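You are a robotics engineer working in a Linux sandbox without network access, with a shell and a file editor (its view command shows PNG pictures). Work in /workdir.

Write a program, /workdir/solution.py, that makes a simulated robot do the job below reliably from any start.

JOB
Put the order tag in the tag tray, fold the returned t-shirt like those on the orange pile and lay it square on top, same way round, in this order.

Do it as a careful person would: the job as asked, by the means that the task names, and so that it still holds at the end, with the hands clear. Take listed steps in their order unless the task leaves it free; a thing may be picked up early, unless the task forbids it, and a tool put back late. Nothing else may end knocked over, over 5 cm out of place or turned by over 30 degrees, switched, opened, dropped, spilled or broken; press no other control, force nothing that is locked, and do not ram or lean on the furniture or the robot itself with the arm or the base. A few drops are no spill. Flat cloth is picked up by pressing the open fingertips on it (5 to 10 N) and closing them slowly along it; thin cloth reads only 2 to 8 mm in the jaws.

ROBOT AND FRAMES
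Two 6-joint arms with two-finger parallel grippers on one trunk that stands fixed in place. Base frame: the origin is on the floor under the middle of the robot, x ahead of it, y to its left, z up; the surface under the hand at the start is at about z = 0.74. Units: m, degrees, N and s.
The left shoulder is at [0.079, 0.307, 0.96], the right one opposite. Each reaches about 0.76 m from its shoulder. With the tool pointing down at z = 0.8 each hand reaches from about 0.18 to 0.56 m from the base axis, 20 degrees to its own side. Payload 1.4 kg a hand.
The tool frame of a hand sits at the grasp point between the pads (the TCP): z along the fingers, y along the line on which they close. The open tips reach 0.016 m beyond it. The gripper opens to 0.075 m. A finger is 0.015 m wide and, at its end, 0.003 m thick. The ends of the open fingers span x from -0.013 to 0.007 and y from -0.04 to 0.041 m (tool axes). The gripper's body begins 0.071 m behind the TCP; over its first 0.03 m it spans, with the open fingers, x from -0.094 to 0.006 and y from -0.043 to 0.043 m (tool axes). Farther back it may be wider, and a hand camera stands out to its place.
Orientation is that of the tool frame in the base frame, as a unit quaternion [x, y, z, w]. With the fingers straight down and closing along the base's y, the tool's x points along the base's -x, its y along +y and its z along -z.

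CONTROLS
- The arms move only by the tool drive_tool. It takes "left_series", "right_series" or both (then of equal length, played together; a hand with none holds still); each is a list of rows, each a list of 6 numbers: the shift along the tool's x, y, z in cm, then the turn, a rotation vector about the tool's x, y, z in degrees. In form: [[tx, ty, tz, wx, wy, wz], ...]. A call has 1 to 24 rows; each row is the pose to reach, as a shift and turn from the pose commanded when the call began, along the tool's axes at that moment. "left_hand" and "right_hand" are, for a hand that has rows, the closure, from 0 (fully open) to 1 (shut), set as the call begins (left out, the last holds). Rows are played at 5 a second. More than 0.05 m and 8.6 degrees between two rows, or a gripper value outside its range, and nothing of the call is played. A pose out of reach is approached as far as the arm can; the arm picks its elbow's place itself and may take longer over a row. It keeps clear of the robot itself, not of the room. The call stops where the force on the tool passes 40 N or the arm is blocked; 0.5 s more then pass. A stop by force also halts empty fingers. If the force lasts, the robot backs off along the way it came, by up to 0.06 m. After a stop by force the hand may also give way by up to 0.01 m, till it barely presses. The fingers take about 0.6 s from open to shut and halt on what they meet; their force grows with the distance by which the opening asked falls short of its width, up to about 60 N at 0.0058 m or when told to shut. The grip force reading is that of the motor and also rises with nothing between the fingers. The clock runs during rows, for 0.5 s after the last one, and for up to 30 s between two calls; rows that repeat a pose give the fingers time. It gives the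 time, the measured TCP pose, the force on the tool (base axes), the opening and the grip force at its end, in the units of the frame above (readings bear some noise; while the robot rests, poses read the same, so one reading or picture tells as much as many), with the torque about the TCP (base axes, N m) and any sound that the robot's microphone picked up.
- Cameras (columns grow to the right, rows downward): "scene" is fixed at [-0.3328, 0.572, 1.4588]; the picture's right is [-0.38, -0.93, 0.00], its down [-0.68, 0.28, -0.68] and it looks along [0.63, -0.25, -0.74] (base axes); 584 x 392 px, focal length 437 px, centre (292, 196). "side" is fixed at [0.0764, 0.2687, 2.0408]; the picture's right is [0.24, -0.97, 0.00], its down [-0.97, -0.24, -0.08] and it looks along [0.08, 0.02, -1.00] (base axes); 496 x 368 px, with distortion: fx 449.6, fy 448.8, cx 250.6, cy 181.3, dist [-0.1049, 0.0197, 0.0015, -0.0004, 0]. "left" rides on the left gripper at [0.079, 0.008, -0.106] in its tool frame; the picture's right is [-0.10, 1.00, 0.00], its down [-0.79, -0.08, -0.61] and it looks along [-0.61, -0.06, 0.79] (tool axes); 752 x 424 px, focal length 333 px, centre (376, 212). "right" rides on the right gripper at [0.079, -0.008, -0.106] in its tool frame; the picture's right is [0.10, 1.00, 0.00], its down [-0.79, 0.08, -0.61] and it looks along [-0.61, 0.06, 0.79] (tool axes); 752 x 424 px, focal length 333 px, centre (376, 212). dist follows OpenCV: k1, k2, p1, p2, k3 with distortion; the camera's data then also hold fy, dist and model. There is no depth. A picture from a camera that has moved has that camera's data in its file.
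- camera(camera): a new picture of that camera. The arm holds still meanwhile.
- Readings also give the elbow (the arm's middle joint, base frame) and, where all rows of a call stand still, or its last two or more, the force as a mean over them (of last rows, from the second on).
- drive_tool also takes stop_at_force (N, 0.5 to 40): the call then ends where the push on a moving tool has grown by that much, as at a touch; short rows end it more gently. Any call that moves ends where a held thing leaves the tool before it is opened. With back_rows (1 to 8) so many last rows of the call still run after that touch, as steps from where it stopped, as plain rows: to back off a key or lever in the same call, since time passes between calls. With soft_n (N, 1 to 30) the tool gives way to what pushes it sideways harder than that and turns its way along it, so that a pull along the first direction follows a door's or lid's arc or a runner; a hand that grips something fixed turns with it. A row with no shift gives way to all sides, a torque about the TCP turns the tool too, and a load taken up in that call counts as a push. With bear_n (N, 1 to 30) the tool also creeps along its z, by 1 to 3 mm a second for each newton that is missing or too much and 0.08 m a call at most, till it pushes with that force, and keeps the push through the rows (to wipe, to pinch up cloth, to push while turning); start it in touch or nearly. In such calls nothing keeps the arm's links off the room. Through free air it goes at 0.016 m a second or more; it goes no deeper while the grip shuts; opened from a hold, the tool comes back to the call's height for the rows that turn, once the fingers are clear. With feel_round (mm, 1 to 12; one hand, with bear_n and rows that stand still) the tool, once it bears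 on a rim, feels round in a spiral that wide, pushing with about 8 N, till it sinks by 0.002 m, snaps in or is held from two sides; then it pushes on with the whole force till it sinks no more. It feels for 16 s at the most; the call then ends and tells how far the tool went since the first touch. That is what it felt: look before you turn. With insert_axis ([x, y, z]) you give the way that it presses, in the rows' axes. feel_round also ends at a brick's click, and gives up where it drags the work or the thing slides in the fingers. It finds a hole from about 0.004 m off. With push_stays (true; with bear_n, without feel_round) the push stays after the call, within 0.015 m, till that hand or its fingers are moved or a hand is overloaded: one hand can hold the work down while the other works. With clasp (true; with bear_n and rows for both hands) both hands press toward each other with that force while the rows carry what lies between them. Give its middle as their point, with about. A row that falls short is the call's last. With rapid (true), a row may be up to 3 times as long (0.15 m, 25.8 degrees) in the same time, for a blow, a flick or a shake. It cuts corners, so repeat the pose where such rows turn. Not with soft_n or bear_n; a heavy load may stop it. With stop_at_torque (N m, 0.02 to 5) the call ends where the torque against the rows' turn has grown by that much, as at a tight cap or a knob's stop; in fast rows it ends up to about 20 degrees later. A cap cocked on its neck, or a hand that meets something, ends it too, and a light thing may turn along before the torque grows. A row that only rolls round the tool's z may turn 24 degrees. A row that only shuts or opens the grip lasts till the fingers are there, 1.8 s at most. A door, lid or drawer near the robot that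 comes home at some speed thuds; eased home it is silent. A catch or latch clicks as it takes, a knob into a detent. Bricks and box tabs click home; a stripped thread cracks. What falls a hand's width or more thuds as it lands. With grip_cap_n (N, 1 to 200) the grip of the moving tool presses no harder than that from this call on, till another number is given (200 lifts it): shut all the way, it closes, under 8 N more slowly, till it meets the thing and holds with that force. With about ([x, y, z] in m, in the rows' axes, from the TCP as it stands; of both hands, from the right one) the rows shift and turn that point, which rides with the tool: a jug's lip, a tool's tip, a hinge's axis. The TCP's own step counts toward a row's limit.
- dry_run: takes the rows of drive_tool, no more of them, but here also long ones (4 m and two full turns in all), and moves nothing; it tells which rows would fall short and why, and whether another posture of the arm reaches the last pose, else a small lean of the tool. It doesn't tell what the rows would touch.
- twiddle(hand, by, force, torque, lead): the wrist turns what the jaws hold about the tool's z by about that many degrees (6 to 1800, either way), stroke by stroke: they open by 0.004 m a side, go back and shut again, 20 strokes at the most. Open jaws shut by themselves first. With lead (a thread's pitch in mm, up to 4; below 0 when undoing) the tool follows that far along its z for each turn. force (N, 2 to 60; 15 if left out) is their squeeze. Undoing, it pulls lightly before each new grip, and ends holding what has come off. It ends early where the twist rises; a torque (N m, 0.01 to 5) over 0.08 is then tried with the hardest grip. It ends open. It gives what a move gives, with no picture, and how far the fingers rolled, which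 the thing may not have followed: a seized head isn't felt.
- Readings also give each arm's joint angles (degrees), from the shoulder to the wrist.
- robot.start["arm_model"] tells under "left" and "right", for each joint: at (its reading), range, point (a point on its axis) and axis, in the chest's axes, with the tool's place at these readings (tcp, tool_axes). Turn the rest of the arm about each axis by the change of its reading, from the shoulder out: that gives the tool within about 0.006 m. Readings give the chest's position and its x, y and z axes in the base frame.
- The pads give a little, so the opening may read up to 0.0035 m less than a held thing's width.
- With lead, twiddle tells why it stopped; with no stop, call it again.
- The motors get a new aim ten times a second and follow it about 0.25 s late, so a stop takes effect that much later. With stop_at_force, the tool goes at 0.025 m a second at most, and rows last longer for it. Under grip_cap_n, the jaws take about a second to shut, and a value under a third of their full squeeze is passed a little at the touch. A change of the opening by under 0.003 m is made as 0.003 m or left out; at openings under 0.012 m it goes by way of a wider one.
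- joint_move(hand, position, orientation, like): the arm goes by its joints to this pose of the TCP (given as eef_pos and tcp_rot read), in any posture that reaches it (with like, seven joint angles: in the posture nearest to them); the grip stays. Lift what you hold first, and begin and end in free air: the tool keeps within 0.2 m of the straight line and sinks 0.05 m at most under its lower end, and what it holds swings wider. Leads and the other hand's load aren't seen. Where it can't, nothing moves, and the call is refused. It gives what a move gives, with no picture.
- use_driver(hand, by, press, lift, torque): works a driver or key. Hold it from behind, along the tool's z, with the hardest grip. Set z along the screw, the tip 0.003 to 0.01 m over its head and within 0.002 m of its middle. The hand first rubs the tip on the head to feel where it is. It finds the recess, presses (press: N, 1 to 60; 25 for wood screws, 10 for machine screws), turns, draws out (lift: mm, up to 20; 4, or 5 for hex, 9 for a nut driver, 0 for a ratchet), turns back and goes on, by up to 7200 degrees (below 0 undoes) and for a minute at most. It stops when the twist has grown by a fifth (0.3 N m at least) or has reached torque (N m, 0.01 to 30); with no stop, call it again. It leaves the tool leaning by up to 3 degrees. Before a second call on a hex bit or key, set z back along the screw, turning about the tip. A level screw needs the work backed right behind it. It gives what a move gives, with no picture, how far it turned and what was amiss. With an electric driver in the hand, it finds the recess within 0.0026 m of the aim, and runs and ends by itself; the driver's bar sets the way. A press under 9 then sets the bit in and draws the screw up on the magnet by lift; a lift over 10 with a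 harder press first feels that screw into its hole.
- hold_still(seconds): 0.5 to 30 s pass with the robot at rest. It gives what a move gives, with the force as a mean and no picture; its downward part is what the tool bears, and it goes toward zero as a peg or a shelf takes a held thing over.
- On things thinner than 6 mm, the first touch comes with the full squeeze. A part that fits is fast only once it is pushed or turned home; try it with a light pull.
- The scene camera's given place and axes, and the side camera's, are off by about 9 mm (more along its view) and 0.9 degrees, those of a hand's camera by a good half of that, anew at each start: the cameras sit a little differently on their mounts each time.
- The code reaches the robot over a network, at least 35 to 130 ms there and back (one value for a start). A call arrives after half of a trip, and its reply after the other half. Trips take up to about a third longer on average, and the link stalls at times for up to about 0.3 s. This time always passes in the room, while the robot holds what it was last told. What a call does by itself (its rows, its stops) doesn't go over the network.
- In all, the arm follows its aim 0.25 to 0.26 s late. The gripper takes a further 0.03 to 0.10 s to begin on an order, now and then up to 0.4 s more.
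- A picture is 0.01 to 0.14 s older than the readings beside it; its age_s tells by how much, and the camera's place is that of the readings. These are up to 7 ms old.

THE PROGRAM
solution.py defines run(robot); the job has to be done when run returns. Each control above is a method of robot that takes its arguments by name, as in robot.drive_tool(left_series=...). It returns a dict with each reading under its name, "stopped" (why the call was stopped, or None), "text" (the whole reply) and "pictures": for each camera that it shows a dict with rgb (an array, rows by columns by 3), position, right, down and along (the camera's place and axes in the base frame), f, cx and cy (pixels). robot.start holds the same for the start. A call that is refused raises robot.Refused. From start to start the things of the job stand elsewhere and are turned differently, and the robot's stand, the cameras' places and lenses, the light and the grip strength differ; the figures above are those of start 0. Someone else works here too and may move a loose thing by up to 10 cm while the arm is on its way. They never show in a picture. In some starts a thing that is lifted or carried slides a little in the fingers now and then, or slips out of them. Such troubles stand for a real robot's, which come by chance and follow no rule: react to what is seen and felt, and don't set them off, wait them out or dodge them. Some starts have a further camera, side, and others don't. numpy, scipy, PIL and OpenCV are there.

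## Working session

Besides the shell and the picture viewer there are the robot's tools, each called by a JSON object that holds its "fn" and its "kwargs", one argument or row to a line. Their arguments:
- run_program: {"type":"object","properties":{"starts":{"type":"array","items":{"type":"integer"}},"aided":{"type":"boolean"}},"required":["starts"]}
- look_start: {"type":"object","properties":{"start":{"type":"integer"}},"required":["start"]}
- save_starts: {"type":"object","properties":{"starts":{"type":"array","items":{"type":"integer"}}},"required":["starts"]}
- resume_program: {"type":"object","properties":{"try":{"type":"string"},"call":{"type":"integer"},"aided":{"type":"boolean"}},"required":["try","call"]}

Start 0 reads:
time_s: 0.0
left_eef_pos: [0.3323, 0.4241, 0.9725]
left_tcp_rot: [0.003, 1.0, 0.002, 0.001]
left_wrist_force: [-0.3, 0.5, -0.1]
left_wrist_torque: [0.01, 0.0, 0.03]
left_grip_width: 0.075
left_finger_force: 0.0
left_joint angles: [-21.4, 14.6, 0.0, 89.7, 75.5, 90.1, -21.6]
left_elbow: [0.1411, 0.3319, 1.2149]
right_eef_pos: [0.2715, 0.0344, 0.973]
right_tcp_rot: [-0.003, 1.0, 0.0, 0.003]
right_wrist_force: [0.7, -0.5, 0.5]
right_wrist_torque: [0.01, 0.0, 0.0]
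right_grip_width: 0.075
right_finger_force: 0.2
right_joint angles: [52.7, 34.8, 0.0, 60.5, 84.5, 90.2, 52.5]
right_elbow: [0.1631, -0.1639, 1.1771]
chest position: [-0.0001, -0.0001, 0.9601]
chest axes: [[1.0, 0.0, 0.0], [0.0, 1.0, 0.0], [0.0, 0.0, 1.0]]
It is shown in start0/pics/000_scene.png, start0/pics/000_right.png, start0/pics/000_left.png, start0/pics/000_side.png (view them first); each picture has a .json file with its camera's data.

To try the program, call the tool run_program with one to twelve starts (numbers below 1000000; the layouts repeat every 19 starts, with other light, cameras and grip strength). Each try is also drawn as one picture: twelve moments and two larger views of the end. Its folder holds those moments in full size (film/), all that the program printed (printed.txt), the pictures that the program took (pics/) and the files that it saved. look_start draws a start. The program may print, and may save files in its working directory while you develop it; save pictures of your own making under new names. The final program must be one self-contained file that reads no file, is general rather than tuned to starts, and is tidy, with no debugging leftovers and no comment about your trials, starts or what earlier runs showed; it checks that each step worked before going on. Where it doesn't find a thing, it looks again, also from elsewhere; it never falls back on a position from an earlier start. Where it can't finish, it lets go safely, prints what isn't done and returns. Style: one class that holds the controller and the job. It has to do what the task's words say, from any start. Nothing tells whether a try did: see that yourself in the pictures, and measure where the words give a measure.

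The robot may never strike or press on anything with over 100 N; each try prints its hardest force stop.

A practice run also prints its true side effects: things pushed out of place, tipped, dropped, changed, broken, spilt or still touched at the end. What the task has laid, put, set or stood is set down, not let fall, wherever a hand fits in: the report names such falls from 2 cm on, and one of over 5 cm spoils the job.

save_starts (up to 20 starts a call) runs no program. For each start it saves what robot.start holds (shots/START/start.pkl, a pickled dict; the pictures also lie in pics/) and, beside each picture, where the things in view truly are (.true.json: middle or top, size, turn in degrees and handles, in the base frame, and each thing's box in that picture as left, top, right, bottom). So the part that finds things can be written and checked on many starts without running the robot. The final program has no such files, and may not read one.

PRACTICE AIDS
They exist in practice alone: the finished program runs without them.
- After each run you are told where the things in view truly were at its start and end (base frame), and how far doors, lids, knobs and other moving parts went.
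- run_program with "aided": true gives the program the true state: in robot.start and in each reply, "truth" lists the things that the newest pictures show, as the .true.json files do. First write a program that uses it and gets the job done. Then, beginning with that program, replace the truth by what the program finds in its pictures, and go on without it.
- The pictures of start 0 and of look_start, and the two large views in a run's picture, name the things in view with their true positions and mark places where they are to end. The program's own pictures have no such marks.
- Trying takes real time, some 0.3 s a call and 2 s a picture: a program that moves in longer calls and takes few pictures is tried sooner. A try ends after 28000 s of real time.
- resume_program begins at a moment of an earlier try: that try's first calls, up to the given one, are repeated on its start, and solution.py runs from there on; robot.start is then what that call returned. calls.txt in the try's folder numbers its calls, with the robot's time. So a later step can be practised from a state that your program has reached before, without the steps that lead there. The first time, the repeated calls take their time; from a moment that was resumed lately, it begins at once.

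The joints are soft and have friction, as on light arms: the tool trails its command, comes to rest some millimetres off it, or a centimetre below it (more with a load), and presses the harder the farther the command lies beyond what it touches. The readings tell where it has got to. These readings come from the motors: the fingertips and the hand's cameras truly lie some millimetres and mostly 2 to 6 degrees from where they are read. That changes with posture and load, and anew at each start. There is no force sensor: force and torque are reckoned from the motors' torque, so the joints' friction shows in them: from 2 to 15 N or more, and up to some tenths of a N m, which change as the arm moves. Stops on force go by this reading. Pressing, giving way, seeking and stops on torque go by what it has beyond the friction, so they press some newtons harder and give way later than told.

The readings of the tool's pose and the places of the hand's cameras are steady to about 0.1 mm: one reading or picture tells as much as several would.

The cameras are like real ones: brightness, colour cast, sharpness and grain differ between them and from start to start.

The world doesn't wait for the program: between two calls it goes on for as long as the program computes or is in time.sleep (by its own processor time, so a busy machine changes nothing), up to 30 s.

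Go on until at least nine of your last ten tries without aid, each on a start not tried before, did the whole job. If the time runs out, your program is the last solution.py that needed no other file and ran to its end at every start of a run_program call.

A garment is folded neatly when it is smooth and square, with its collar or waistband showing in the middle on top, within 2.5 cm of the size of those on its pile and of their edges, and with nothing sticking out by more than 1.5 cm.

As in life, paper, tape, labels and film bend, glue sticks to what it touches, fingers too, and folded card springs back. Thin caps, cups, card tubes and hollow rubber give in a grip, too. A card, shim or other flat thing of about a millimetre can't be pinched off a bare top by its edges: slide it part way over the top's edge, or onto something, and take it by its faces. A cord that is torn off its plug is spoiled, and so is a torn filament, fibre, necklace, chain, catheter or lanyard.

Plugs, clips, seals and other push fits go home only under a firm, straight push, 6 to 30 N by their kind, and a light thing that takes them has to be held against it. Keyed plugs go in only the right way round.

```bash
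cd /workdir; ls -laR . | head -50; cat start0/pics/*.json; nproc; free -g; python3 -V; python3 -c "import numpy, scipy, cv2, PIL; print(numpy.__version__, scipy.__version__, cv2.__version__, PIL.__version__)"; pip list 2>/dev/null
```

```text
.:
total 16
drwxr-xr-x  4 agent agent 4096 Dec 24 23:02 .
drwxr-xr-x 22 root  root  4096 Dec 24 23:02 ..
drwxr-xr-x  2 agent agent 4096 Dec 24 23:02 pics
drwxr-xr-x  3 agent agent 4096 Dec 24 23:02 start0

./pics:
total 8
drwxr-xr-x 2 agent agent 4096 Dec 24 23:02 .
drwxr-xr-x 4 agent agent 4096 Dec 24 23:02 ..

./start0:
total 12
drwxr-xr-x 3 agent agent 4096 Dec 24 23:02 .
drwxr-xr-x 4 agent agent 4096 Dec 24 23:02 ..
drwxr-xr-x 2 agent agent 4096 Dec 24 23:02 pics

./start0/pics:
total 1376
drwxr-xr-x 2 agent agent   4096 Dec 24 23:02 .
drwxr-xr-x 3 agent agent   4096 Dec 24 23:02 ..
-rw-r--r-- 1 agent agent    198 Jan  1  1970 000_left.json
-rw-r--r-- 1 agent agent 430658 Jan  1  1970 000_left.png
-rw-r--r-- 1 agent agent    199 Jan  1  1970 000_right.json
-rw-r--r-- 1 agent agent 374130 Jan  1  1970 000_right.png
-rw-r--r-- 1 agent agent    198 Jan  1  1970 000_scene.json
-rw-r--r-- 1 agent agent 347754 Jan  1  1970 000_scene.png
-rw-r--r-- 1 agent agent    275 Jan  1  1970 000_side.json
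-rw-r--r-- 1 agent agent 223906 Jan  1  1970 000_side.png
{"position": [0.2519, 0.4319, 1.0786], "right": [0.1025, 0.9947, 0.003], "down": [0.7861, -0.0829, 0.6126], "along": [0.6095, -0.0604, -0.7904], "f": 333.4, "cx": 376.0, "cy": 212.0, "age_s": 0.033}{"position": [0.1922, 0.0252, 1.0795], "right": [-0.1018, 0.9948, -0.0014], "down": [0.7842, 0.0811, 0.6152], "along": [0.6121, 0.0615, -0.7884], "f": 333.4, "cx": 376.0, "cy": 212.0, "age_s": 0.021}{"position": [-0.3328, 0.572, 1.4588], "right": [-0.3772, -0.9261, 0.0], "down": [-0.683, 0.2782, -0.6754], "along": [0.6255, -0.2547, -0.7375], "f": 436.9, "cx": 292.0, "cy": 196.0, "age_s": 0.059}{"position": [0.0764, 0.2687, 2.0408], "right": [0.2427, -0.9701, 0.0], "down": [-0.9671, -0.242, -0.0782], "along": [0.0759, 0.019, -0.9969], "f": 449.6, "cx": 250.6, "cy": 181.3, "fy": 448.8, "dist": [-0.1049, 0.0197, 0.0015, -0.0004, 0], "model": "radial", "age_s": 0.091}2
               total        used        free      shared  buff/cache   available
Mem:               3           0           3           0           0           3
Swap:              0           0           0
Python 3.13.15
2.3.5 1.16.1 4.12.0 12.3.0
```

View /workdir/start0/pics/000_scene.png

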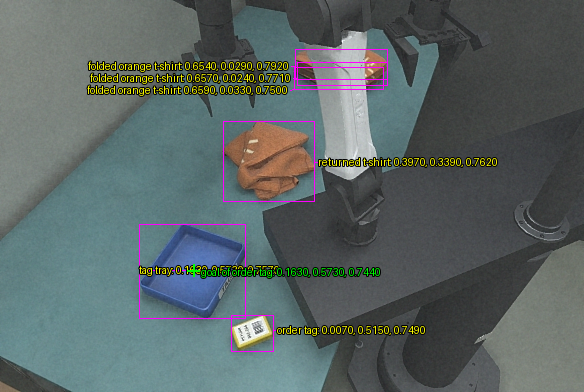

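View /workdir/start0/pics/000_side.png

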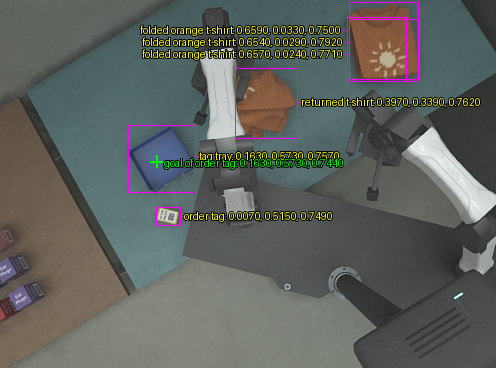

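View /workdir/start0/pics/000_left.png

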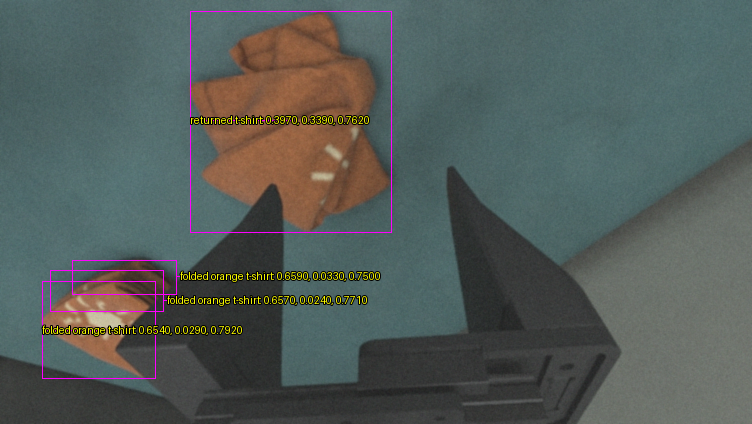

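View /workdir/start0/pics/000_right.png

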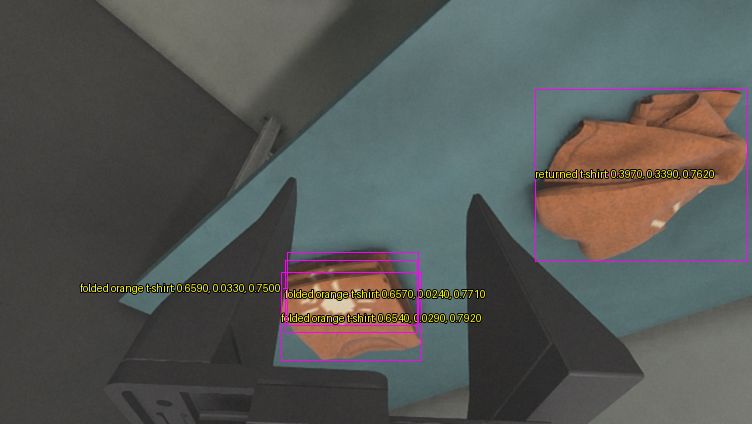

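{"fn": "save_starts", "kwargs": {
  "starts": [0,1,2,3,4,5,6,7,8,9,10,11,12,13,14,15,16,17,18]
}}

```text
shots/0: start.pkl, pics/000_scene.true.json, pics/000_right.true.json, pics/000_left.true.json, pics/000_side.true.json
shots/1: start.pkl, pics/000_scene.true.json, pics/000_right.true.json, pics/000_left.true.json, pics/000_side.true.json
shots/2: start.pkl, pics/000_scene.true.json, pics/000_right.true.json, pics/000_left.true.json, pics/000_side.true.json
shots/3: start.pkl, pics/000_scene.true.json, pics/000_right.true.json, pics/000_left.true.json, pics/000_side.true.json
shots/4: start.pkl, pics/000_scene.true.json, pics/000_right.true.json, pics/000_left.true.json, pics/000_side.true.json
shots/5: start.pkl, pics/000_scene.true.json, pics/000_right.true.json, pics/000_left.true.json, pics/000_side.true.json
shots/6: start.pkl, pics/000_scene.true.json, pics/000_right.true.json, pics/000_left.true.json, pics/000_side.true.json
shots/7: start.pkl, pics/000_scene.true.json, pics/000_right.true.json, pics/000_left.true.json, pics/000_side.true.json
shots/8: start.pkl, pics/000_scene.true.json, pics/000_right.true.json, pics/000_left.true.json, pics/000_side.true.json
shots/9: start.pkl, pics/000_scene.true.json, pics/000_right.true.json, pics/000_left.true.json, pics/000_side.true.json
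shots/10: start.pkl, pics/000_scene.true.json, pics/000_right.true.json, pics/000_left.true.json, pics/000_side.true.json
shots/11: start.pkl, pics/000_scene.true.json, pics/000_right.true.json, pics/000_left.true.json, pics/000_side.true.json
shots/12: start.pkl, pics/000_scene.true.json, pics/000_right.true.json, pics/000_left.true.json, pics/000_side.true.json
shots/13: start.pkl, pics/000_scene.true.json, pics/000_right.true.json, pics/000_left.true.json, pics/000_side.true.json
shots/14: start.pkl, pics/000_scene.true.json, pics/000_right.true.json, pics/000_left.true.json, pics/000_side.true.json
shots/15: start.pkl, pics/000_scene.true.json, pics/000_right.true.json, pics/000_left.true.json, pics/000_side.true.json
shots/16: start.pkl, pics/000_scene.true.json, pics/000_right.true.json, pics/000_left.true.json, pics/000_side.true.json
shots/17: start.pkl, pics/000_scene.true.json, pics/000_right.true.json, pics/000_left.true.json, pics/000_side.true.json
shots/18: start.pkl, pics/000_scene.true.json, pics/000_right.true.json, pics/000_left.true.json, pics/000_side.true.json
```

```bash
cd /workdir; ls shots/0 shots/0/pics; cat shots/0/pics/000_side.true.json; echo; python3 -c "
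import pickle
d=pickle.load(open('shots/0/start.pkl','rb'))
for k,v in d.items():
    if k=='pictures':
        for c,p in v.items(): print(c,{a:(b if a!='rgb' else b.shape) for a,b in p.items()})
    else: print(k,v)
"
```

```text
shots/0:
pics
start.pkl

shots/0/pics:
000_left.json
000_left.png
000_left.true.json
000_right.json
000_right.png
000_right.true.json
000_scene.json
000_scene.png
000_scene.true.json
000_side.json
000_side.png
000_side.true.json
{"time_s": 0.0, "things": [{"name": "order tag", "centre": [0.007, 0.515, 0.749], "size": [0.04, 0.062, 0.018], "yaw": 1.0, "tilt": 0, "foot_top_z": [0.74, 0.758], "box": [156, 207, 180, 225]}, {"name": "tray", "top": [0.163, 0.573, 0.744], "size": [0.144, 0.134], "yaw": -45.0}, {"name": "returned t-shirt", "centre": [0.397, 0.339, 0.762], "corners": [[0.322, 0.256, 0.755], [0.46, 0.267, 0.757], [0.461, 0.43, 0.751], [0.281, 0.395, 0.746]], "top_z": 0.805, "own_corners": [[0.373, 0.289, 0.743], [0.397, 0.346, 0.742], [0.462, 0.311, 0.741], [0.291, 0.401, 0.742]], "lies_open": 0.22, "neck": [0.411, 0.395, 0.742], "box": [235, 68, 297, 138]}, {"name": "tag tray", "centre": [0.163, 0.573, 0.757], "size": [0.15, 0.14, 0.035], "yaw": -45.0, "tilt": 0, "foot_top_z": [0.74, 0.775], "box": [128, 125, 195, 192]}, {"name": "folded orange t-shirt", "centre": [0.654, 0.029, 0.792], "size": [0.189, 0.229, 0.021], "yaw": -69.0, "tilt": 0, "foot_top_z": [0.782, 0.802], "box": [349, 2, 418, 79]}, {"name": "folded orange t-shirt", "centre": [0.657, 0.024, 0.771], "size": [0.189, 0.229, 0.021], "yaw": -67.0, "tilt": 0, "foot_top_z": [0.758, 0.783], "box": [349, 19, 419, 81]}, {"name": "folded orange t-shirt", "centre": [0.659, 0.033, 0.75], "size": [0.189, 0.229, 0.021], "yaw": -70.0, "tilt": 0, "foot_top_z": [0.738, 0.762], "box": [347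, 17, 406, 81]}]}
stopped None
text time_s: 0.0
left_eef_pos: [0.3323, 0.4241, 0.9725]
left_tcp_rot: [0.003, 1.0, 0.002, 0.001]
left_wrist_force: [-0.3, 0.5, -0.1]
left_wrist_torque: [0.01, 0.0, 0.03]
left_grip_width: 0.075
left_finger_force: 0.0
left_joint angles: [-21.4, 14.6, 0.0, 89.7, 75.5, 90.1, -21.6]
left_elbow: [0.1411, 0.3319, 1.2149]
right_eef_pos: [0.2715, 0.0344, 0.973]
right_tcp_rot: [-0.003, 1.0, 0.0, 0.003]
right_wrist_force: [0.7, -0.5, 0.5]
right_wrist_torque: [0.01, 0.0, 0.0]
right_grip_width: 0.075
right_finger_force: 0.2
right_joint angles: [52.7, 34.8, 0.0, 60.5, 84.5, 90.2, 52.5]
right_elbow: [0.1631, -0.1639, 1.1771]
chest position: [-0.0001, -0.0001, 0.9601]
chest axes: [[1.0, 0.0, 0.0], [0.0, 1.0, 0.0], [0.0, 0.0, 1.0]]
time_s 0.0
left_eef_pos [0.3323, 0.4241, 0.9725]
left_tcp_rot [0.003, 1.0, 0.002, 0.001]
left_wrist_force [-0.3, 0.5, -0.1]
left_wrist_torque [0.01, 0.0, 0.03]
left_grip_width 0.075
left_finger_force 0.0
left_joint angles [-21.4, 14.6, 0.0, 89.7, 75.5, 90.1, -21.6]
left_elbow [0.1411, 0.3319, 1.2149]
right_eef_pos [0.2715, 0.0344, 0.973]
right_tcp_rot [-0.003, 1.0, 0.0, 0.003]
right_wrist_force [0.7, -0.5, 0.5]
right_wrist_torque [0.01, 0.0, 0.0]
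right_grip_width 0.075
right_finger_force 0.2
right_joint angles [52.7, 34.8, 0.0, 60.5, 84.5, 90.2, 52.5]
right_elbow [0.1631, -0.1639, 1.1771]
chest position [-0.0001, -0.0001, 0.9601]
chest axes [[1.0, 0.0, 0.0], [0.0, 1.0, 0.0], [0.0, 0.0, 1.0]]
scene {'position': array([-0.3328,  0.572 ,  1.4588]), 'right': array([-0.3772, -0.9261,  0.    ]), 'down': array([-0.683 ,  0.2782, -0.6754]), 'along': array([ 0.6255, -0.2547, -0.7375]), 'f': 436.9, 'cx': 292.0, 'cy': 196.0, 'age_s': 0.059, 'rgb': (392, 584, 3)}
right {'position': array([0.1922, 0.0252, 1.0795]), 'right': array([-0.1018,  0.9948, -0.0014]), 'down': array([0.7842, 0.0811, 0.6152]), 'along': array([ 0.6121,  0.0615, -0.7884]), 'f': 333.4, 'cx': 376.0, 'cy': 212.0, 'age_s': 0.021, 'rgb': (424, 752, 3)}
left {'position': array([0.2519, 0.4319, 1.0786]), 'right': array([0.1025, 0.9947, 0.003 ]), 'down': array([ 0.7861, -0.0829,  0.6126]), 'along': array([ 0.6095, -0.0604, -0.7904]), 'f': 333.4, 'cx': 376.0, 'cy': 212.0, 'age_s': 0.033, 'rgb': (424, 752, 3)}
side {'position': array([0.0764, 0.2687, 2.0408]), 'right': array([ 0.2427, -0.9701,  0.    ]), 'down': array([-0.9671, -0.242 , -0.0782]), 'along': array([ 0.0759,  0.019 , -0.9969]), 'f': 449.6, 'cx': 250.6, 'cy': 181.3, 'fy': 448.8, 'dist': array([-0.1049,  0.0197,  0.0015, -0.0004,  0.    ]), 'model': 'radial', 'age_s': 0.091, 'rgb': (368, 496, 3)}
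arm_model {'left': {'at': [-21.36, 14.64, 0.0, 89.71, 75.51, 90.14, -21.64], 'range': [[-148.0, 173.0], [-88.0, 118.0], [0.0, 0.0], [2.0, 175.0], [-88.0, 88.0], [2.0, 178.0], [-118.0, 118.0]], 'point': [[0.06, 0.3, -0.0409], [0.0786, 0.3073, 0.0], [0.0786, 0.3073, 0.0], [0.1408, 0.3316, 0.2554], [0.3757, 0.4234, 0.2529], [0.4126, 0.4379, 0.179], [0.3759, 0.4237, 0.1436]], 'axis': [[0.0, 0.0, -1.0], [-0.3643, 0.9313, 0.0], [0.0, 0.0, 0.0], [-0.3643, 0.9313, 0.0], [-0.3643, 0.9313, 0.0], [0.9313, 0.3643, 0.0027], [-0.0016, -0.0033, 1.0]], 'slides': [False, False, False, False, False, False, False], 'tcp': [0.3321, 0.4243, 0.0125], 'tool_axes': [[-1.0, 0.0048, -0.0016], [0.0048, 1.0, 0.0033], [0.0016, 0.0033, -1.0]]}, 'right': {'at': [52.75, 34.85, 0.0, 60.5, 84.51, 90.25, 52.5], 'range': [[-148.0, 173.0], [-88.0, 118.0], [0.0, 0.0], [2.0, 175.0], [-88.0, 88.0], [2.0, 178.0], [-118.0, 118.0]], 'point': [[0.06, -0.3, -0.0409], [0.0721, -0.2841, 0.0], [0.0721, -0.2841, 0.0], [0.1634, -0.164, 0.2167], [0.3144, 0.0346, 0.2536], [0.3385, 0.0662, 0.1797], [0.3148, 0.0347, 0.1443]], 'axis': [[0.0, 0.0, 1.0], [-0.796, 0.6053, 0.0], [0.0, 0.0, 0.0], [-0.796, 0.6053, 0.0], [-0.796, 0.6053, 0.0], [-0.6053, -0.796, -0.0025], [0.005, -0.0006, -1.0]], 'slides': [False, False, False, False, False, False, False], 'tcp': [0.2714, 0.0345, 0.0131], 'tool_axes': [[-1.0, -0.0044, -0.005], [-0.0044, 1.0, -0.0006], [0.005, -0.0006, -1.0]]}}
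```

```bash
cd /workdir; mkdir -p tmp; cat > tmp/sheet.py <<'E'
import pickle, json, glob, numpy as np, cv2
for s in range(19):
    d=pickle.load(open(f'shots/{s}/start.pkl','rb'))
    th={}
    for f in glob.glob(f'shots/{s}/pics/*.true.json'):
        for t in json.load(open(f))['things']:
            th[(t['name'],tuple(t.get('centre',t.get('top'))))]=t
    print('---',s,[k for k in d if k in('side','scene')], d['left_eef_pos'],d['right_eef_pos'], np.round(d['scene']['position'],2), np.round(d['side']['position'],2) if 'side' in d else None)
    for k,t in sorted(th.items()):
        print('   ',{a:b for a,b in t.items() if a not in('box','tilt','corners','own_corners')})
E
python3 tmp/sheet.py
```

```text
Traceback (most recent call last):
  File "/workdir/tmp/sheet.py", line 8, in <module>
    print('---',s,[k for k in d if k in('side','scene')], d['left_eef_pos'],d['right_eef_pos'], np.round(d['scene']['position'],2), np.round(d['side']['position'],2) if 'side' in d else None)
                                                                                                         ~^^^^^^^^^
KeyError: 'scene'
```

```bash
cd /workdir; sed -i "s/^    th={}/    th={}; d.update(d['pictures'])/" tmp/sheet.py; python3 tmp/sheet.py
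```

```text
--- 0 ['scene', 'side'] [0.3323, 0.4241, 0.9725] [0.2715, 0.0344, 0.973] [-0.33  0.57  1.46] [0.08 0.27 2.04]
    {'name': 'folded orange t-shirt', 'centre': [0.654, 0.029, 0.792], 'size': [0.189, 0.229, 0.021], 'yaw': -69.0, 'foot_top_z': [0.782, 0.802]}
    {'name': 'folded orange t-shirt', 'centre': [0.657, 0.024, 0.771], 'size': [0.189, 0.229, 0.021], 'yaw': -67.0, 'foot_top_z': [0.758, 0.783]}
    {'name': 'folded orange t-shirt', 'centre': [0.659, 0.033, 0.75], 'size': [0.189, 0.229, 0.021], 'yaw': -70.0, 'foot_top_z': [0.738, 0.762]}
    {'name': 'order tag', 'centre': [0.007, 0.515, 0.749], 'size': [0.04, 0.062, 0.018], 'yaw': 1.0, 'foot_top_z': [0.74, 0.758]}
    {'name': 'returned t-shirt', 'centre': [0.397, 0.339, 0.762], 'top_z': 0.805, 'lies_open': 0.22, 'neck': [0.411, 0.395, 0.742]}
    {'name': 'tag tray', 'centre': [0.163, 0.573, 0.757], 'size': [0.15, 0.14, 0.035], 'yaw': -45.0, 'foot_top_z': [0.74, 0.775]}
    {'name': 'tray', 'top': [0.163, 0.573, 0.744], 'size': [0.144, 0.134], 'yaw': -45.0}
--- 1 ['scene', 'side'] [0.3149, 0.3467, 0.9708] [0.2997, -0.3591, 0.9725] [ 1.03 -0.09  1.45] [ 0.01 -0.01  1.73]
    {'name': 'folded orange t-shirt', 'centre': [0.175, -0.633, 0.771], 'size': [0.189, 0.229, 0.021], 'yaw': -101.0, 'foot_top_z': [0.758, 0.783]}
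    {'name': 'folded orange t-shirt', 'centre': [0.177, -0.623, 0.792], 'size': [0.189, 0.229, 0.021], 'yaw': -102.0, 'foot_top_z': [0.782, 0.802]}
    {'name': 'folded orange t-shirt', 'centre': [0.182, -0.628, 0.75], 'size': [0.189, 0.229, 0.021], 'yaw': -104.0, 'foot_top_z': [0.738, 0.762]}
    {'name': 'order tag', 'centre': [0.455, -0.061, 0.749], 'size': [0.04, 0.062, 0.018], 'yaw': 67.0, 'foot_top_z': [0.74, 0.758]}
    {'name': 'returned t-shirt', 'centre': [0.317, -0.415, 0.762], 'top_z': 0.805, 'lies_open': 0.22, 'neck': [0.374, -0.423, 0.742]}
    {'name': 'tag tray', 'centre': [0.6, -0.139, 0.757], 'size': [0.15, 0.14, 0.035], 'yaw': 154.0, 'foot_top_z': [0.74, 0.775]}
    {'name': 'tray', 'top': [0.6, -0.139, 0.744], 'size': [0.144, 0.134], 'yaw': 154.0}
--- 2 ['scene', 'side'] [0.3014, 0.2551, 0.9723] [0.2716, -0.0297, 0.973] [ 0.69 -0.34  1.39] [ 0.28 -0.16  2.01]
    {'name': 'order tag', 'centre': [0.246, 0.316, 0.749], 'size': [0.04, 0.062, 0.018], 'yaw': -34.0, 'foot_top_z': [0.74, 0.758]}
    {'name': 'returned t-shirt', 'centre': [0.374, -0.103, 0.762], 'top_z': 0.805, 'lies_open': 0.22, 'neck': [0.429, -0.087, 0.742]}
    {'name': 'tag tray', 'centre': [0.426, 0.266, 0.757], 'size': [0.15, 0.14, 0.035], 'yaw': -46.0, 'foot_top_z': [0.74, 0.775]}
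    {'name': 'tray', 'top': [0.426, 0.266, 0.744], 'size': [0.144, 0.134], 'yaw': -46.0}
--- 3 ['scene', 'side'] [0.3164, 0.1065, 0.9728] [0.3042, -0.1375, 0.9727] [0.46 0.97 2.09] [0.55 0.14 1.66]
    {'name': 'order tag', 'centre': [0.508, 0.039, 0.749], 'size': [0.04, 0.062, 0.018], 'yaw': 97.0, 'foot_top_z': [0.74, 0.758]}
    {'name': 'returned t-shirt', 'centre': [0.52, -0.23, 0.762], 'top_z': 0.805, 'lies_open': 0.22, 'neck': [0.547, -0.179, 0.742]}
    {'name': 'tag tray', 'centre': [0.57, 0.19, 0.757], 'size': [0.15, 0.14, 0.035], 'yaw': -90.0, 'foot_top_z': [0.74, 0.775]}
    {'name': 'tray', 'top': [0.57, 0.19, 0.744], 'size': [0.144, 0.134], 'yaw': -90.0}
--- 4 ['scene', 'side'] [0.3059, 0.1304, 0.973] [0.2631, -0.0761, 1.0195] [0.51 0.51 1.52] [ 0.63 -0.07  1.61]
    {'name': 'order tag', 'centre': [0.39, 0.147, 0.749], 'size': [0.04, 0.062, 0.018], 'yaw': 71.0, 'foot_top_z': [0.74, 0.758]}
    {'name': 'returned t-shirt', 'centre': [0.519, -0.112, 0.762], 'top_z': 0.805, 'lies_open': 0.22, 'neck': [0.554, -0.067, 0.742]}
    {'name': 'tag tray', 'centre': [0.52, 0.24, 0.757], 'size': [0.15, 0.14, 0.035], 'yaw': -90.0, 'foot_top_z': [0.74, 0.775]}
    {'name': 'tray', 'top': [0.52, 0.24, 0.744], 'size': [0.144, 0.134], 'yaw': -90.0}
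--- 5 ['scene', 'side'] [0.2676, 0.06, 0.9726] [0.3347, -0.2094, 0.9727] [0.82 0.37 1.43] [0.71 0.2  2.  ]
    {'name': 'folded orange t-shirt', 'centre': [0.497, -0.552, 0.792], 'size': [0.189, 0.229, 0.021], 'yaw': -106.0, 'foot_top_z': [0.782, 0.802]}
    {'name': 'folded orange t-shirt', 'centre': [0.498, -0.564, 0.771], 'size': [0.189, 0.229, 0.021], 'yaw': -105.0, 'foot_top_z': [0.758, 0.783]}
    {'name': 'folded orange t-shirt', 'centre': [0.505, -0.557, 0.75], 'size': [0.189, 0.229, 0.021], 'yaw': -108.0, 'foot_top_z': [0.738, 0.762]}
    {'name': 'order tag', 'centre': [0.308, -0.063, 0.749], 'size': [0.04, 0.062, 0.018], 'yaw': -10.0, 'foot_top_z': [0.74, 0.758]}
    {'name': 'returned t-shirt', 'centre': [0.447, -0.23, 0.762], 'top_z': 0.805, 'lies_open': 0.22, 'neck': [0.502, -0.212, 0.742]}
    {'name': 'tag tray', 'centre': [0.406, 0.225, 0.757], 'size': [0.15, 0.14, 0.035], 'yaw': -5.0, 'foot_top_z': [0.74, 0.775]}
    {'name': 'tray', 'top': [0.406, 0.225, 0.744], 'size': [0.144, 0.134], 'yaw': -5.0}
--- 6 ['scene', 'side'] [0.2724, -0.0129, 0.9733] [0.2713, -0.2868, 1.0141] [0.9  0.15 1.41] [ 0.57 -0.38  1.65]
    {'name': 'order tag', 'centre': [0.358, -0.201, 0.749], 'size': [0.04, 0.062, 0.018], 'yaw': -40.0, 'foot_top_z': [0.74, 0.758]}
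    {'name': 'returned t-shirt', 'centre': [0.305, -0.424, 0.762], 'top_z': 0.805, 'lies_open': 0.22, 'neck': [0.363, -0.423, 0.742]}
    {'name': 'tag tray', 'centre': [0.611, -0.144, 0.757], 'size': [0.15, 0.14, 0.035], 'yaw': 47.0, 'foot_top_z': [0.74, 0.775]}
    {'name': 'tray', 'top': [0.611, -0.144, 0.744], 'size': [0.144, 0.134], 'yaw': 47.0}
--- 7 ['scene', 'side'] [0.0682, 0.5704, 0.9706] [0.2735, 0.0155, 0.9728] [-0.72  0.7   1.46] [0.29 0.28 1.7 ]
    {'name': 'folded orange t-shirt', 'centre': [0.661, 0.065, 0.792], 'size': [0.189, 0.229, 0.021], 'yaw': -13.0, 'foot_top_z': [0.782, 0.802]}
    {'name': 'folded orange t-shirt', 'centre': [0.667, 0.07, 0.75], 'size': [0.189, 0.229, 0.021], 'yaw': -14.0, 'foot_top_z': [0.738, 0.762]}
    {'name': 'folded orange t-shirt', 'centre': [0.671, 0.064, 0.771], 'size': [0.189, 0.229, 0.021], 'yaw': -11.0, 'foot_top_z': [0.758, 0.783]}
    {'name': 'order tag', 'centre': [0.062, 0.477, 0.749], 'size': [0.04, 0.062, 0.018], 'yaw': 97.0, 'foot_top_z': [0.74, 0.758]}
    {'name': 'returned t-shirt', 'centre': [0.438, 0.234, 0.762], 'top_z': 0.805, 'lies_open': 0.22, 'neck': [0.437, 0.292, 0.742]}
    {'name': 'tag tray', 'centre': [0.163, 0.573, 0.757], 'size': [0.15, 0.14, 0.035], 'yaw': -45.0, 'foot_top_z': [0.74, 0.775]}
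    {'name': 'tray', 'top': [0.163, 0.573, 0.744], 'size': [0.144, 0.134], 'yaw': -45.0}
--- 8 ['scene', 'side'] [0.3082, 0.249, 0.9723] [0.2714, -0.03, 0.9728] [ 0.65 -0.42  1.3 ] [ 0.27 -0.05  1.66]
    {'name': 'folded orange t-shirt', 'centre': [0.454, -0.301, 0.771], 'size': [0.189, 0.229, 0.021], 'yaw': -119.0, 'foot_top_z': [0.758, 0.783]}
    {'name': 'folded orange t-shirt', 'centre': [0.457, -0.297, 0.792], 'size': [0.189, 0.229, 0.021], 'yaw': -120.0, 'foot_top_z': [0.782, 0.802]}
    {'name': 'folded orange t-shirt', 'centre': [0.462, -0.299, 0.75], 'size': [0.189, 0.229, 0.021], 'yaw': -122.0, 'foot_top_z': [0.738, 0.762]}
    {'name': 'order tag', 'centre': [0.288, 0.207, 0.749], 'size': [0.04, 0.062, 0.018], 'yaw': -154.0, 'foot_top_z': [0.74, 0.758]}
    {'name': 'returned t-shirt', 'centre': [0.469, 0.04, 0.762], 'top_z': 0.805, 'lies_open': 0.22, 'neck': [0.51, 0.081, 0.742]}
    {'name': 'tag tray', 'centre': [0.456, 0.311, 0.757], 'size': [0.15, 0.14, 0.035], 'yaw': -175.0, 'foot_top_z': [0.74, 0.775]}
    {'name': 'tray', 'top': [0.456, 0.311, 0.744], 'size': [0.144, 0.134], 'yaw': -175.0}
--- 9 ['scene', 'side'] [0.3586, 0.2377, 0.9728] [0.2564, -0.0925, 1.0087] [0.55 0.89 1.7 ] [ 0.21 -0.15  1.64]
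    {'name': 'order tag', 'centre': [0.377, 0.306, 0.749], 'size': [0.04, 0.062, 0.018], 'yaw': -157.0, 'foot_top_z': [0.74, 0.758]}
    {'name': 'returned t-shirt', 'centre': [0.564, -0.151, 0.762], 'top_z': 0.805, 'lies_open': 0.22, 'neck': [0.619, -0.134, 0.742]}
    {'name': 'tag tray', 'centre': [0.57, 0.24, 0.757], 'size': [0.15, 0.14, 0.035], 'yaw': -90.0, 'foot_top_z': [0.74, 0.775]}
    {'name': 'tray', 'top': [0.57, 0.24, 0.744], 'size': [0.144, 0.134], 'yaw': -90.0}
--- 10 ['scene', 'side'] [0.3164, 0.2369, 0.9727] [0.2672, -0.0613, 0.9726] [0.26 0.8  1.35] [ 0.44 -0.08  1.66]
    {'name': 'folded orange t-shirt', 'centre': [0.549, -0.314, 0.792], 'size': [0.189, 0.229, 0.021], 'yaw': -63.0, 'foot_top_z': [0.782, 0.802]}
    {'name': 'folded orange t-shirt', 'centre': [0.555, -0.323, 0.771], 'size': [0.189, 0.229, 0.021], 'yaw': -62.0, 'foot_top_z': [0.758, 0.783]}
    {'name': 'folded orange t-shirt', 'centre': [0.557, -0.315, 0.75], 'size': [0.189, 0.229, 0.021], 'yaw': -65.0, 'foot_top_z': [0.738, 0.762]}
    {'name': 'order tag', 'centre': [0.348, 0.186, 0.749], 'size': [0.04, 0.062, 0.018], 'yaw': 33.0, 'foot_top_z': [0.74, 0.758]}
    {'name': 'returned t-shirt', 'centre': [0.501, 0.033, 0.762], 'top_z': 0.805, 'lies_open': 0.22, 'neck': [0.552, 0.061, 0.742]}
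    {'name': 'tag tray', 'centre': [0.52, 0.34, 0.757], 'size': [0.15, 0.14, 0.035], 'yaw': -90.0, 'foot_top_z': [0.74, 0.775]}
    {'name': 'tray', 'top': [0.52, 0.34, 0.744], 'size': [0.144, 0.134], 'yaw': -90.0}
--- 11 ['scene', 'side'] [0.2693, 0.0506, 0.9725] [0.3247, -0.2255, 0.9988] [0.49 0.51 1.45] [ 0.51 -0.08  1.66]
    {'name': 'order tag', 'centre': [0.348, -0.02, 0.749], 'size': [0.04, 0.062, 0.018], 'yaw': -177.0, 'foot_top_z': [0.74, 0.758]}
    {'name': 'returned t-shirt', 'centre': [0.444, -0.234, 0.762], 'top_z': 0.805, 'lies_open': 0.22, 'neck': [0.499, -0.217, 0.742]}
    {'name': 'tag tray', 'centre': [0.52, 0.14, 0.757], 'size': [0.15, 0.14, 0.035], 'yaw': -90.0, 'foot_top_z': [0.74, 0.775]}
    {'name': 'tray', 'top': [0.52, 0.14, 0.744], 'size': [0.144, 0.134], 'yaw': -90.0}
--- 12 ['scene', 'side'] [0.3425, 0.199, 0.9724] [0.2712, -0.0439, 0.9728] [0.68 0.55 1.41] [0.37 0.27 2.02]
    {'name': 'order tag', 'centre': [0.342, 0.293, 0.749], 'size': [0.04, 0.062, 0.018], 'yaw': 46.0, 'foot_top_z': [0.74, 0.758]}
    {'name': 'returned t-shirt', 'centre': [0.477, -0.071, 0.762], 'top_z': 0.805, 'lies_open': 0.22, 'neck': [0.518, -0.03, 0.742]}
    {'name': 'tag tray', 'centre': [0.52, 0.24, 0.757], 'size': [0.15, 0.14, 0.035], 'yaw': -90.0, 'foot_top_z': [0.74, 0.775]}
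    {'name': 'tray', 'top': [0.52, 0.24, 0.744], 'size': [0.144, 0.134], 'yaw': -90.0}
--- 13 ['scene', 'side'] [0.2353, 0.4883, 0.996] [0.2652, -0.0686, 0.9729] [ 0.75 -0.42  1.32] [ 0.32 -0.18  2.04]
    {'name': 'ear plug box', 'centre': [0.38, 0.773, 0.783], 'size': [0.052, 0.052, 0.086], 'yaw': -88.0, 'foot_top_z': [0.74, 0.826]}
    {'name': 'ear plug box', 'centre': [0.47, 0.773, 0.783], 'size': [0.052, 0.052, 0.086], 'yaw': -88.0, 'foot_top_z': [0.74, 0.826]}
    {'name': 'order tag', 'centre': [0.33, 0.279, 0.749], 'size': [0.04, 0.062, 0.018], 'yaw': -76.0, 'foot_top_z': [0.74, 0.758]}
    {'name': 'returned t-shirt', 'centre': [0.403, -0.171, 0.762], 'top_z': 0.805, 'lies_open': 0.22, 'neck': [0.453, -0.143, 0.742]}
    {'name': 'tag tray', 'centre': [0.52, 0.24, 0.757], 'size': [0.15, 0.14, 0.035], 'yaw': -90.0, 'foot_top_z': [0.74, 0.775]}
    {'name': 'tray', 'top': [0.52, 0.24, 0.744], 'size': [0.144, 0.134], 'yaw': -90.0}
--- 14 ['scene', 'side'] [0.3251, 0.2265, 1.0103] [0.3166, -0.1095, 0.9723] [ 0.63 -0.3   1.54] [ 0.21 -0.3   1.98]
    {'name': 'folded orange t-shirt', 'centre': [0.431, -0.463, 0.792], 'size': [0.189, 0.229, 0.021], 'yaw': -66.0, 'foot_top_z': [0.782, 0.802]}
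    {'name': 'folded orange t-shirt', 'centre': [0.437, -0.473, 0.771], 'size': [0.189, 0.229, 0.021], 'yaw': -65.0, 'foot_top_z': [0.758, 0.783]}
    {'name': 'folded orange t-shirt', 'centre': [0.44, -0.463, 0.75], 'size': [0.189, 0.229, 0.021], 'yaw': -68.0, 'foot_top_z': [0.738, 0.762]}
    {'name': 'order tag', 'centre': [0.307, 0.264, 0.749], 'size': [0.04, 0.062, 0.018], 'yaw': -46.0, 'foot_top_z': [0.74, 0.758]}
    {'name': 'returned t-shirt', 'centre': [0.52, -0.15, 0.762], 'top_z': 0.805, 'lies_open': 0.22, 'neck': [0.574, -0.13, 0.742]}
    {'name': 'tag tray', 'centre': [0.52, 0.24, 0.757], 'size': [0.15, 0.14, 0.035], 'yaw': -90.0, 'foot_top_z': [0.74, 0.775]}
    {'name': 'tray', 'top': [0.52, 0.24, 0.744], 'size': [0.144, 0.134], 'yaw': -90.0}
--- 15 ['scene', 'side'] [0.2708, 0.4439, 0.9969] [0.3453, -0.1935, 0.9725] [ 0.65 -0.6   1.79] [0.22 0.18 1.72]
    {'name': 'ear plug box', 'centre': [0.33, 0.723, 0.783], 'size': [0.052, 0.052, 0.086], 'yaw': -88.0, 'foot_top_z': [0.74, 0.826]}
    {'name': 'ear plug box', 'centre': [0.42, 0.723, 0.783], 'size': [0.052, 0.052, 0.086], 'yaw': -88.0, 'foot_top_z': [0.74, 0.826]}
    {'name': 'gauze box', 'centre': [0.51, 0.723, 0.787], 'size': [0.052, 0.052, 0.094], 'yaw': -88.0, 'foot_top_z': [0.74, 0.834]}
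    {'name': 'loose tea box', 'centre': [0.33, 0.809, 0.786], 'size': [0.052, 0.052, 0.092], 'yaw': -90.0, 'foot_top_z': [0.74, 0.832]}
    {'name': 'order tag', 'centre': [0.422, 0.035, 0.749], 'size': [0.04, 0.062, 0.018], 'yaw': 90.0, 'foot_top_z': [0.74, 0.758]}
    {'name': 'returned t-shirt', 'centre': [0.434, -0.149, 0.762], 'top_z': 0.805, 'lies_open': 0.22, 'neck': [0.464, -0.1, 0.742]}
    {'name': 'tag tray', 'centre': [0.47, 0.19, 0.757], 'size': [0.15, 0.14, 0.035], 'yaw': -90.0, 'foot_top_z': [0.74, 0.775]}
    {'name': 'tray', 'top': [0.47, 0.19, 0.744], 'size': [0.144, 0.134], 'yaw': -90.0}
--- 16 ['scene', 'side'] [0.2483, 0.113, 1.0274] [0.3099, -0.1288, 0.9726] [0.69 0.37 1.53] [0.26 0.23 2.02]
    {'name': 'folded orange t-shirt', 'centre': [0.461, -0.491, 0.792], 'size': [0.189, 0.229, 0.021], 'yaw': -69.0, 'foot_top_z': [0.782, 0.802]}
    {'name': 'folded orange t-shirt', 'centre': [0.467, -0.498, 0.771], 'size': [0.189, 0.229, 0.021], 'yaw': -68.0, 'foot_top_z': [0.758, 0.783]}
    {'name': 'folded orange t-shirt', 'centre': [0.47, -0.488, 0.75], 'size': [0.189, 0.229, 0.021], 'yaw': -71.0, 'foot_top_z': [0.738, 0.762]}
    {'name': 'order tag', 'centre': [0.368, 0.208, 0.749], 'size': [0.04, 0.062, 0.018], 'yaw': 31.0, 'foot_top_z': [0.74, 0.758]}
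    {'name': 'returned t-shirt', 'centre': [0.528, -0.106, 0.762], 'top_z': 0.805, 'lies_open': 0.22, 'neck': [0.568, -0.064, 0.742]}
    {'name': 'tag tray', 'centre': [0.52, 0.24, 0.757], 'size': [0.15, 0.14, 0.035], 'yaw': -90.0, 'foot_top_z': [0.74, 0.775]}
    {'name': 'tray', 'top': [0.52, 0.24, 0.744], 'size': [0.144, 0.134], 'yaw': -90.0}
--- 17 ['scene', 'side'] [0.2937, 0.2618, 0.9727] [0.272, -0.0253, 0.9728] [ 0.75 -0.11  1.45] [ 0.37 -0.05  2.02]
    {'name': 'order tag', 'centre': [0.266, 0.247, 0.749], 'size': [0.04, 0.062, 0.018], 'yaw': 110.0, 'foot_top_z': [0.74, 0.758]}
    {'name': 'returned t-shirt', 'centre': [0.462, -0.024, 0.762], 'top_z': 0.805, 'lies_open': 0.22, 'neck': [0.5, 0.019, 0.742]}
    {'name': 'tag tray', 'centre': [0.399, 0.319, 0.757], 'size': [0.15, 0.14, 0.035], 'yaw': -87.0, 'foot_top_z': [0.74, 0.775]}
    {'name': 'tray', 'top': [0.399, 0.319, 0.744], 'size': [0.144, 0.134], 'yaw': -87.0}
--- 18 ['scene', 'side'] [0.3096, 0.1271, 0.9727] [0.3077, -0.1337, 0.9727] [0.36 0.59 1.44] [0.5  0.32 1.99]
    {'name': 'order tag', 'centre': [0.334, 0.178, 0.749], 'size': [0.04, 0.062, 0.018], 'yaw': -40.0, 'foot_top_z': [0.74, 0.758]}
    {'name': 'returned t-shirt', 'centre': [0.466, -0.232, 0.762], 'top_z': 0.805, 'lies_open': 0.22, 'neck': [0.511, -0.196, 0.742]}
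    {'name': 'tag tray', 'centre': [0.514, 0.204, 0.757], 'size': [0.15, 0.14, 0.035], 'yaw': -177.0, 'foot_top_z': [0.74, 0.775]}
    {'name': 'tray', 'top': [0.514, 0.204, 0.744], 'size': [0.144, 0.134], 'yaw': -177.0}
```

```bash
cd /workdir; cat > tmp/sheet2.py <<'E'
import pickle, json, glob, numpy as np, cv2
def fit(im,w,h):
    s=min(w/im.shape[1],h/im.shape[0]); im=cv2.resize(im,None,fx=s,fy=s,interpolation=cv2.INTER_AREA)
    o=np.zeros((h,w,3),np.uint8); o[:im.shape[0],:im.shape[1]]=im; return o
for k,g in enumerate([range(1,5),range(5,9),range(9,13),range(13,16),range(16,19)]):
    rows=[]
    for s in g:
        d=pickle.load(open(f'shots/{s}/start.pkl','rb'))['pictures']
        print(s,{c:(p['rgb'].shape,p['f'],p.get('model')) for c,p in d.items()})
        r=np.hstack([fit(d[c]['rgb'][:,:,::-1],480,330) for c in('scene','side','left','right')])
        cv2.putText(r,str(s),(5,25),0,1,(0,255,255),2)
        rows.append(r)
    cv2.imwrite(f'tmp/sheet{k}.png',np.vstack(rows))
E
python3 tmp/sheet2.py
```

```text
1 {'scene': ((392, 584, 3), 486.0, None), 'right': ((424, 752, 3), 333.4, None), 'left': ((424, 752, 3), 333.4, None), 'side': ((368, 496, 3), 414.6, 'radial')}
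2 {'scene': ((392, 584, 3), 510.2, None), 'right': ((424, 752, 3), 333.4, None), 'left': ((424, 752, 3), 333.4, None), 'side': ((368, 496, 3), 449.6, 'radial')}
3 {'scene': ((392, 584, 3), 538.5, None), 'right': ((424, 752, 3), 333.4, None), 'left': ((424, 752, 3), 333.4, None), 'side': ((368, 496, 3), 403.8, 'radial')}
4 {'scene': ((392, 584, 3), 421.3, None), 'right': ((424, 752, 3), 333.4, None), 'left': ((424, 752, 3), 333.4, None), 'side': ((368, 496, 3), 421.0, 'radial')}
5 {'scene': ((392, 584, 3), 498.0, None), 'right': ((424, 752, 3), 333.4, None), 'left': ((424, 752, 3), 333.4, None), 'side': ((368, 496, 3), 449.6, 'radial')}
6 {'scene': ((392, 584, 3), 412.4, None), 'right': ((424, 752, 3), 333.4, None), 'left': ((424, 752, 3), 333.4, None), 'side': ((368, 496, 3), 413.0, 'radial')}
7 {'scene': ((392, 584, 3), 538.5, None), 'right': ((424, 752, 3), 333.4, None), 'left': ((424, 752, 3), 333.4, None), 'side': ((368, 496, 3), 435.9, 'radial')}
8 {'scene': ((392, 584, 3), 538.5, None), 'right': ((424, 752, 3), 333.4, None), 'left': ((424, 752, 3), 333.4, None), 'side': ((368, 496, 3), 449.6, 'radial')}
9 {'scene': ((392, 584, 3), 538.5, None), 'right': ((424, 752, 3), 333.4, None), 'left': ((424, 752, 3), 333.4, None), 'side': ((368, 496, 3), 424.2, 'radial')}
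10 {'scene': ((392, 584, 3), 459.2, None), 'right': ((424, 752, 3), 333.4, None), 'left': ((424, 752, 3), 333.4, None), 'side': ((368, 496, 3), 449.6, 'radial')}
11 {'scene': ((392, 584, 3), 417.5, None), 'right': ((424, 752, 3), 333.4, None), 'left': ((424, 752, 3), 333.4, None), 'side': ((368, 496, 3), 428.6, 'radial')}
12 {'scene': ((392, 584, 3), 443.3, None), 'right': ((424, 752, 3), 333.4, None), 'left': ((424, 752, 3), 333.4, None), 'side': ((368, 496, 3), 449.6, 'radial')}
13 {'scene': ((392, 584, 3), 507.8, None), 'right': ((424, 752, 3), 333.4, None), 'left': ((424, 752, 3), 333.4, None), 'side': ((368, 496, 3), 449.6, 'radial')}
14 {'scene': ((392, 584, 3), 420.7, None), 'right': ((424, 752, 3), 333.4, None), 'left': ((424, 752, 3), 333.4, None), 'side': ((368, 496, 3), 449.6, 'radial')}
15 {'scene': ((392, 584, 3), 538.5, None), 'right': ((424, 752, 3), 333.4, None), 'left': ((424, 752, 3), 333.4, None), 'side': ((368, 496, 3), 306.4, 'radial')}
16 {'scene': ((392, 584, 3), 469.6, None), 'right': ((424, 752, 3), 333.4, None), 'left': ((424, 752, 3), 333.4, None), 'side': ((368, 496, 3), 449.6, 'radial')}
17 {'scene': ((392, 584, 3), 522.8, None), 'right': ((424, 752, 3), 333.4, None), 'left': ((424, 752, 3), 333.4, None), 'side': ((368, 496, 3), 449.6, 'radial')}
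18 {'scene': ((392, 584, 3), 410.5, None), 'right': ((424, 752, 3), 333.4, None), 'left': ((424, 752, 3), 333.4, None), 'side': ((368, 496, 3), 449.6, 'radial')}
```

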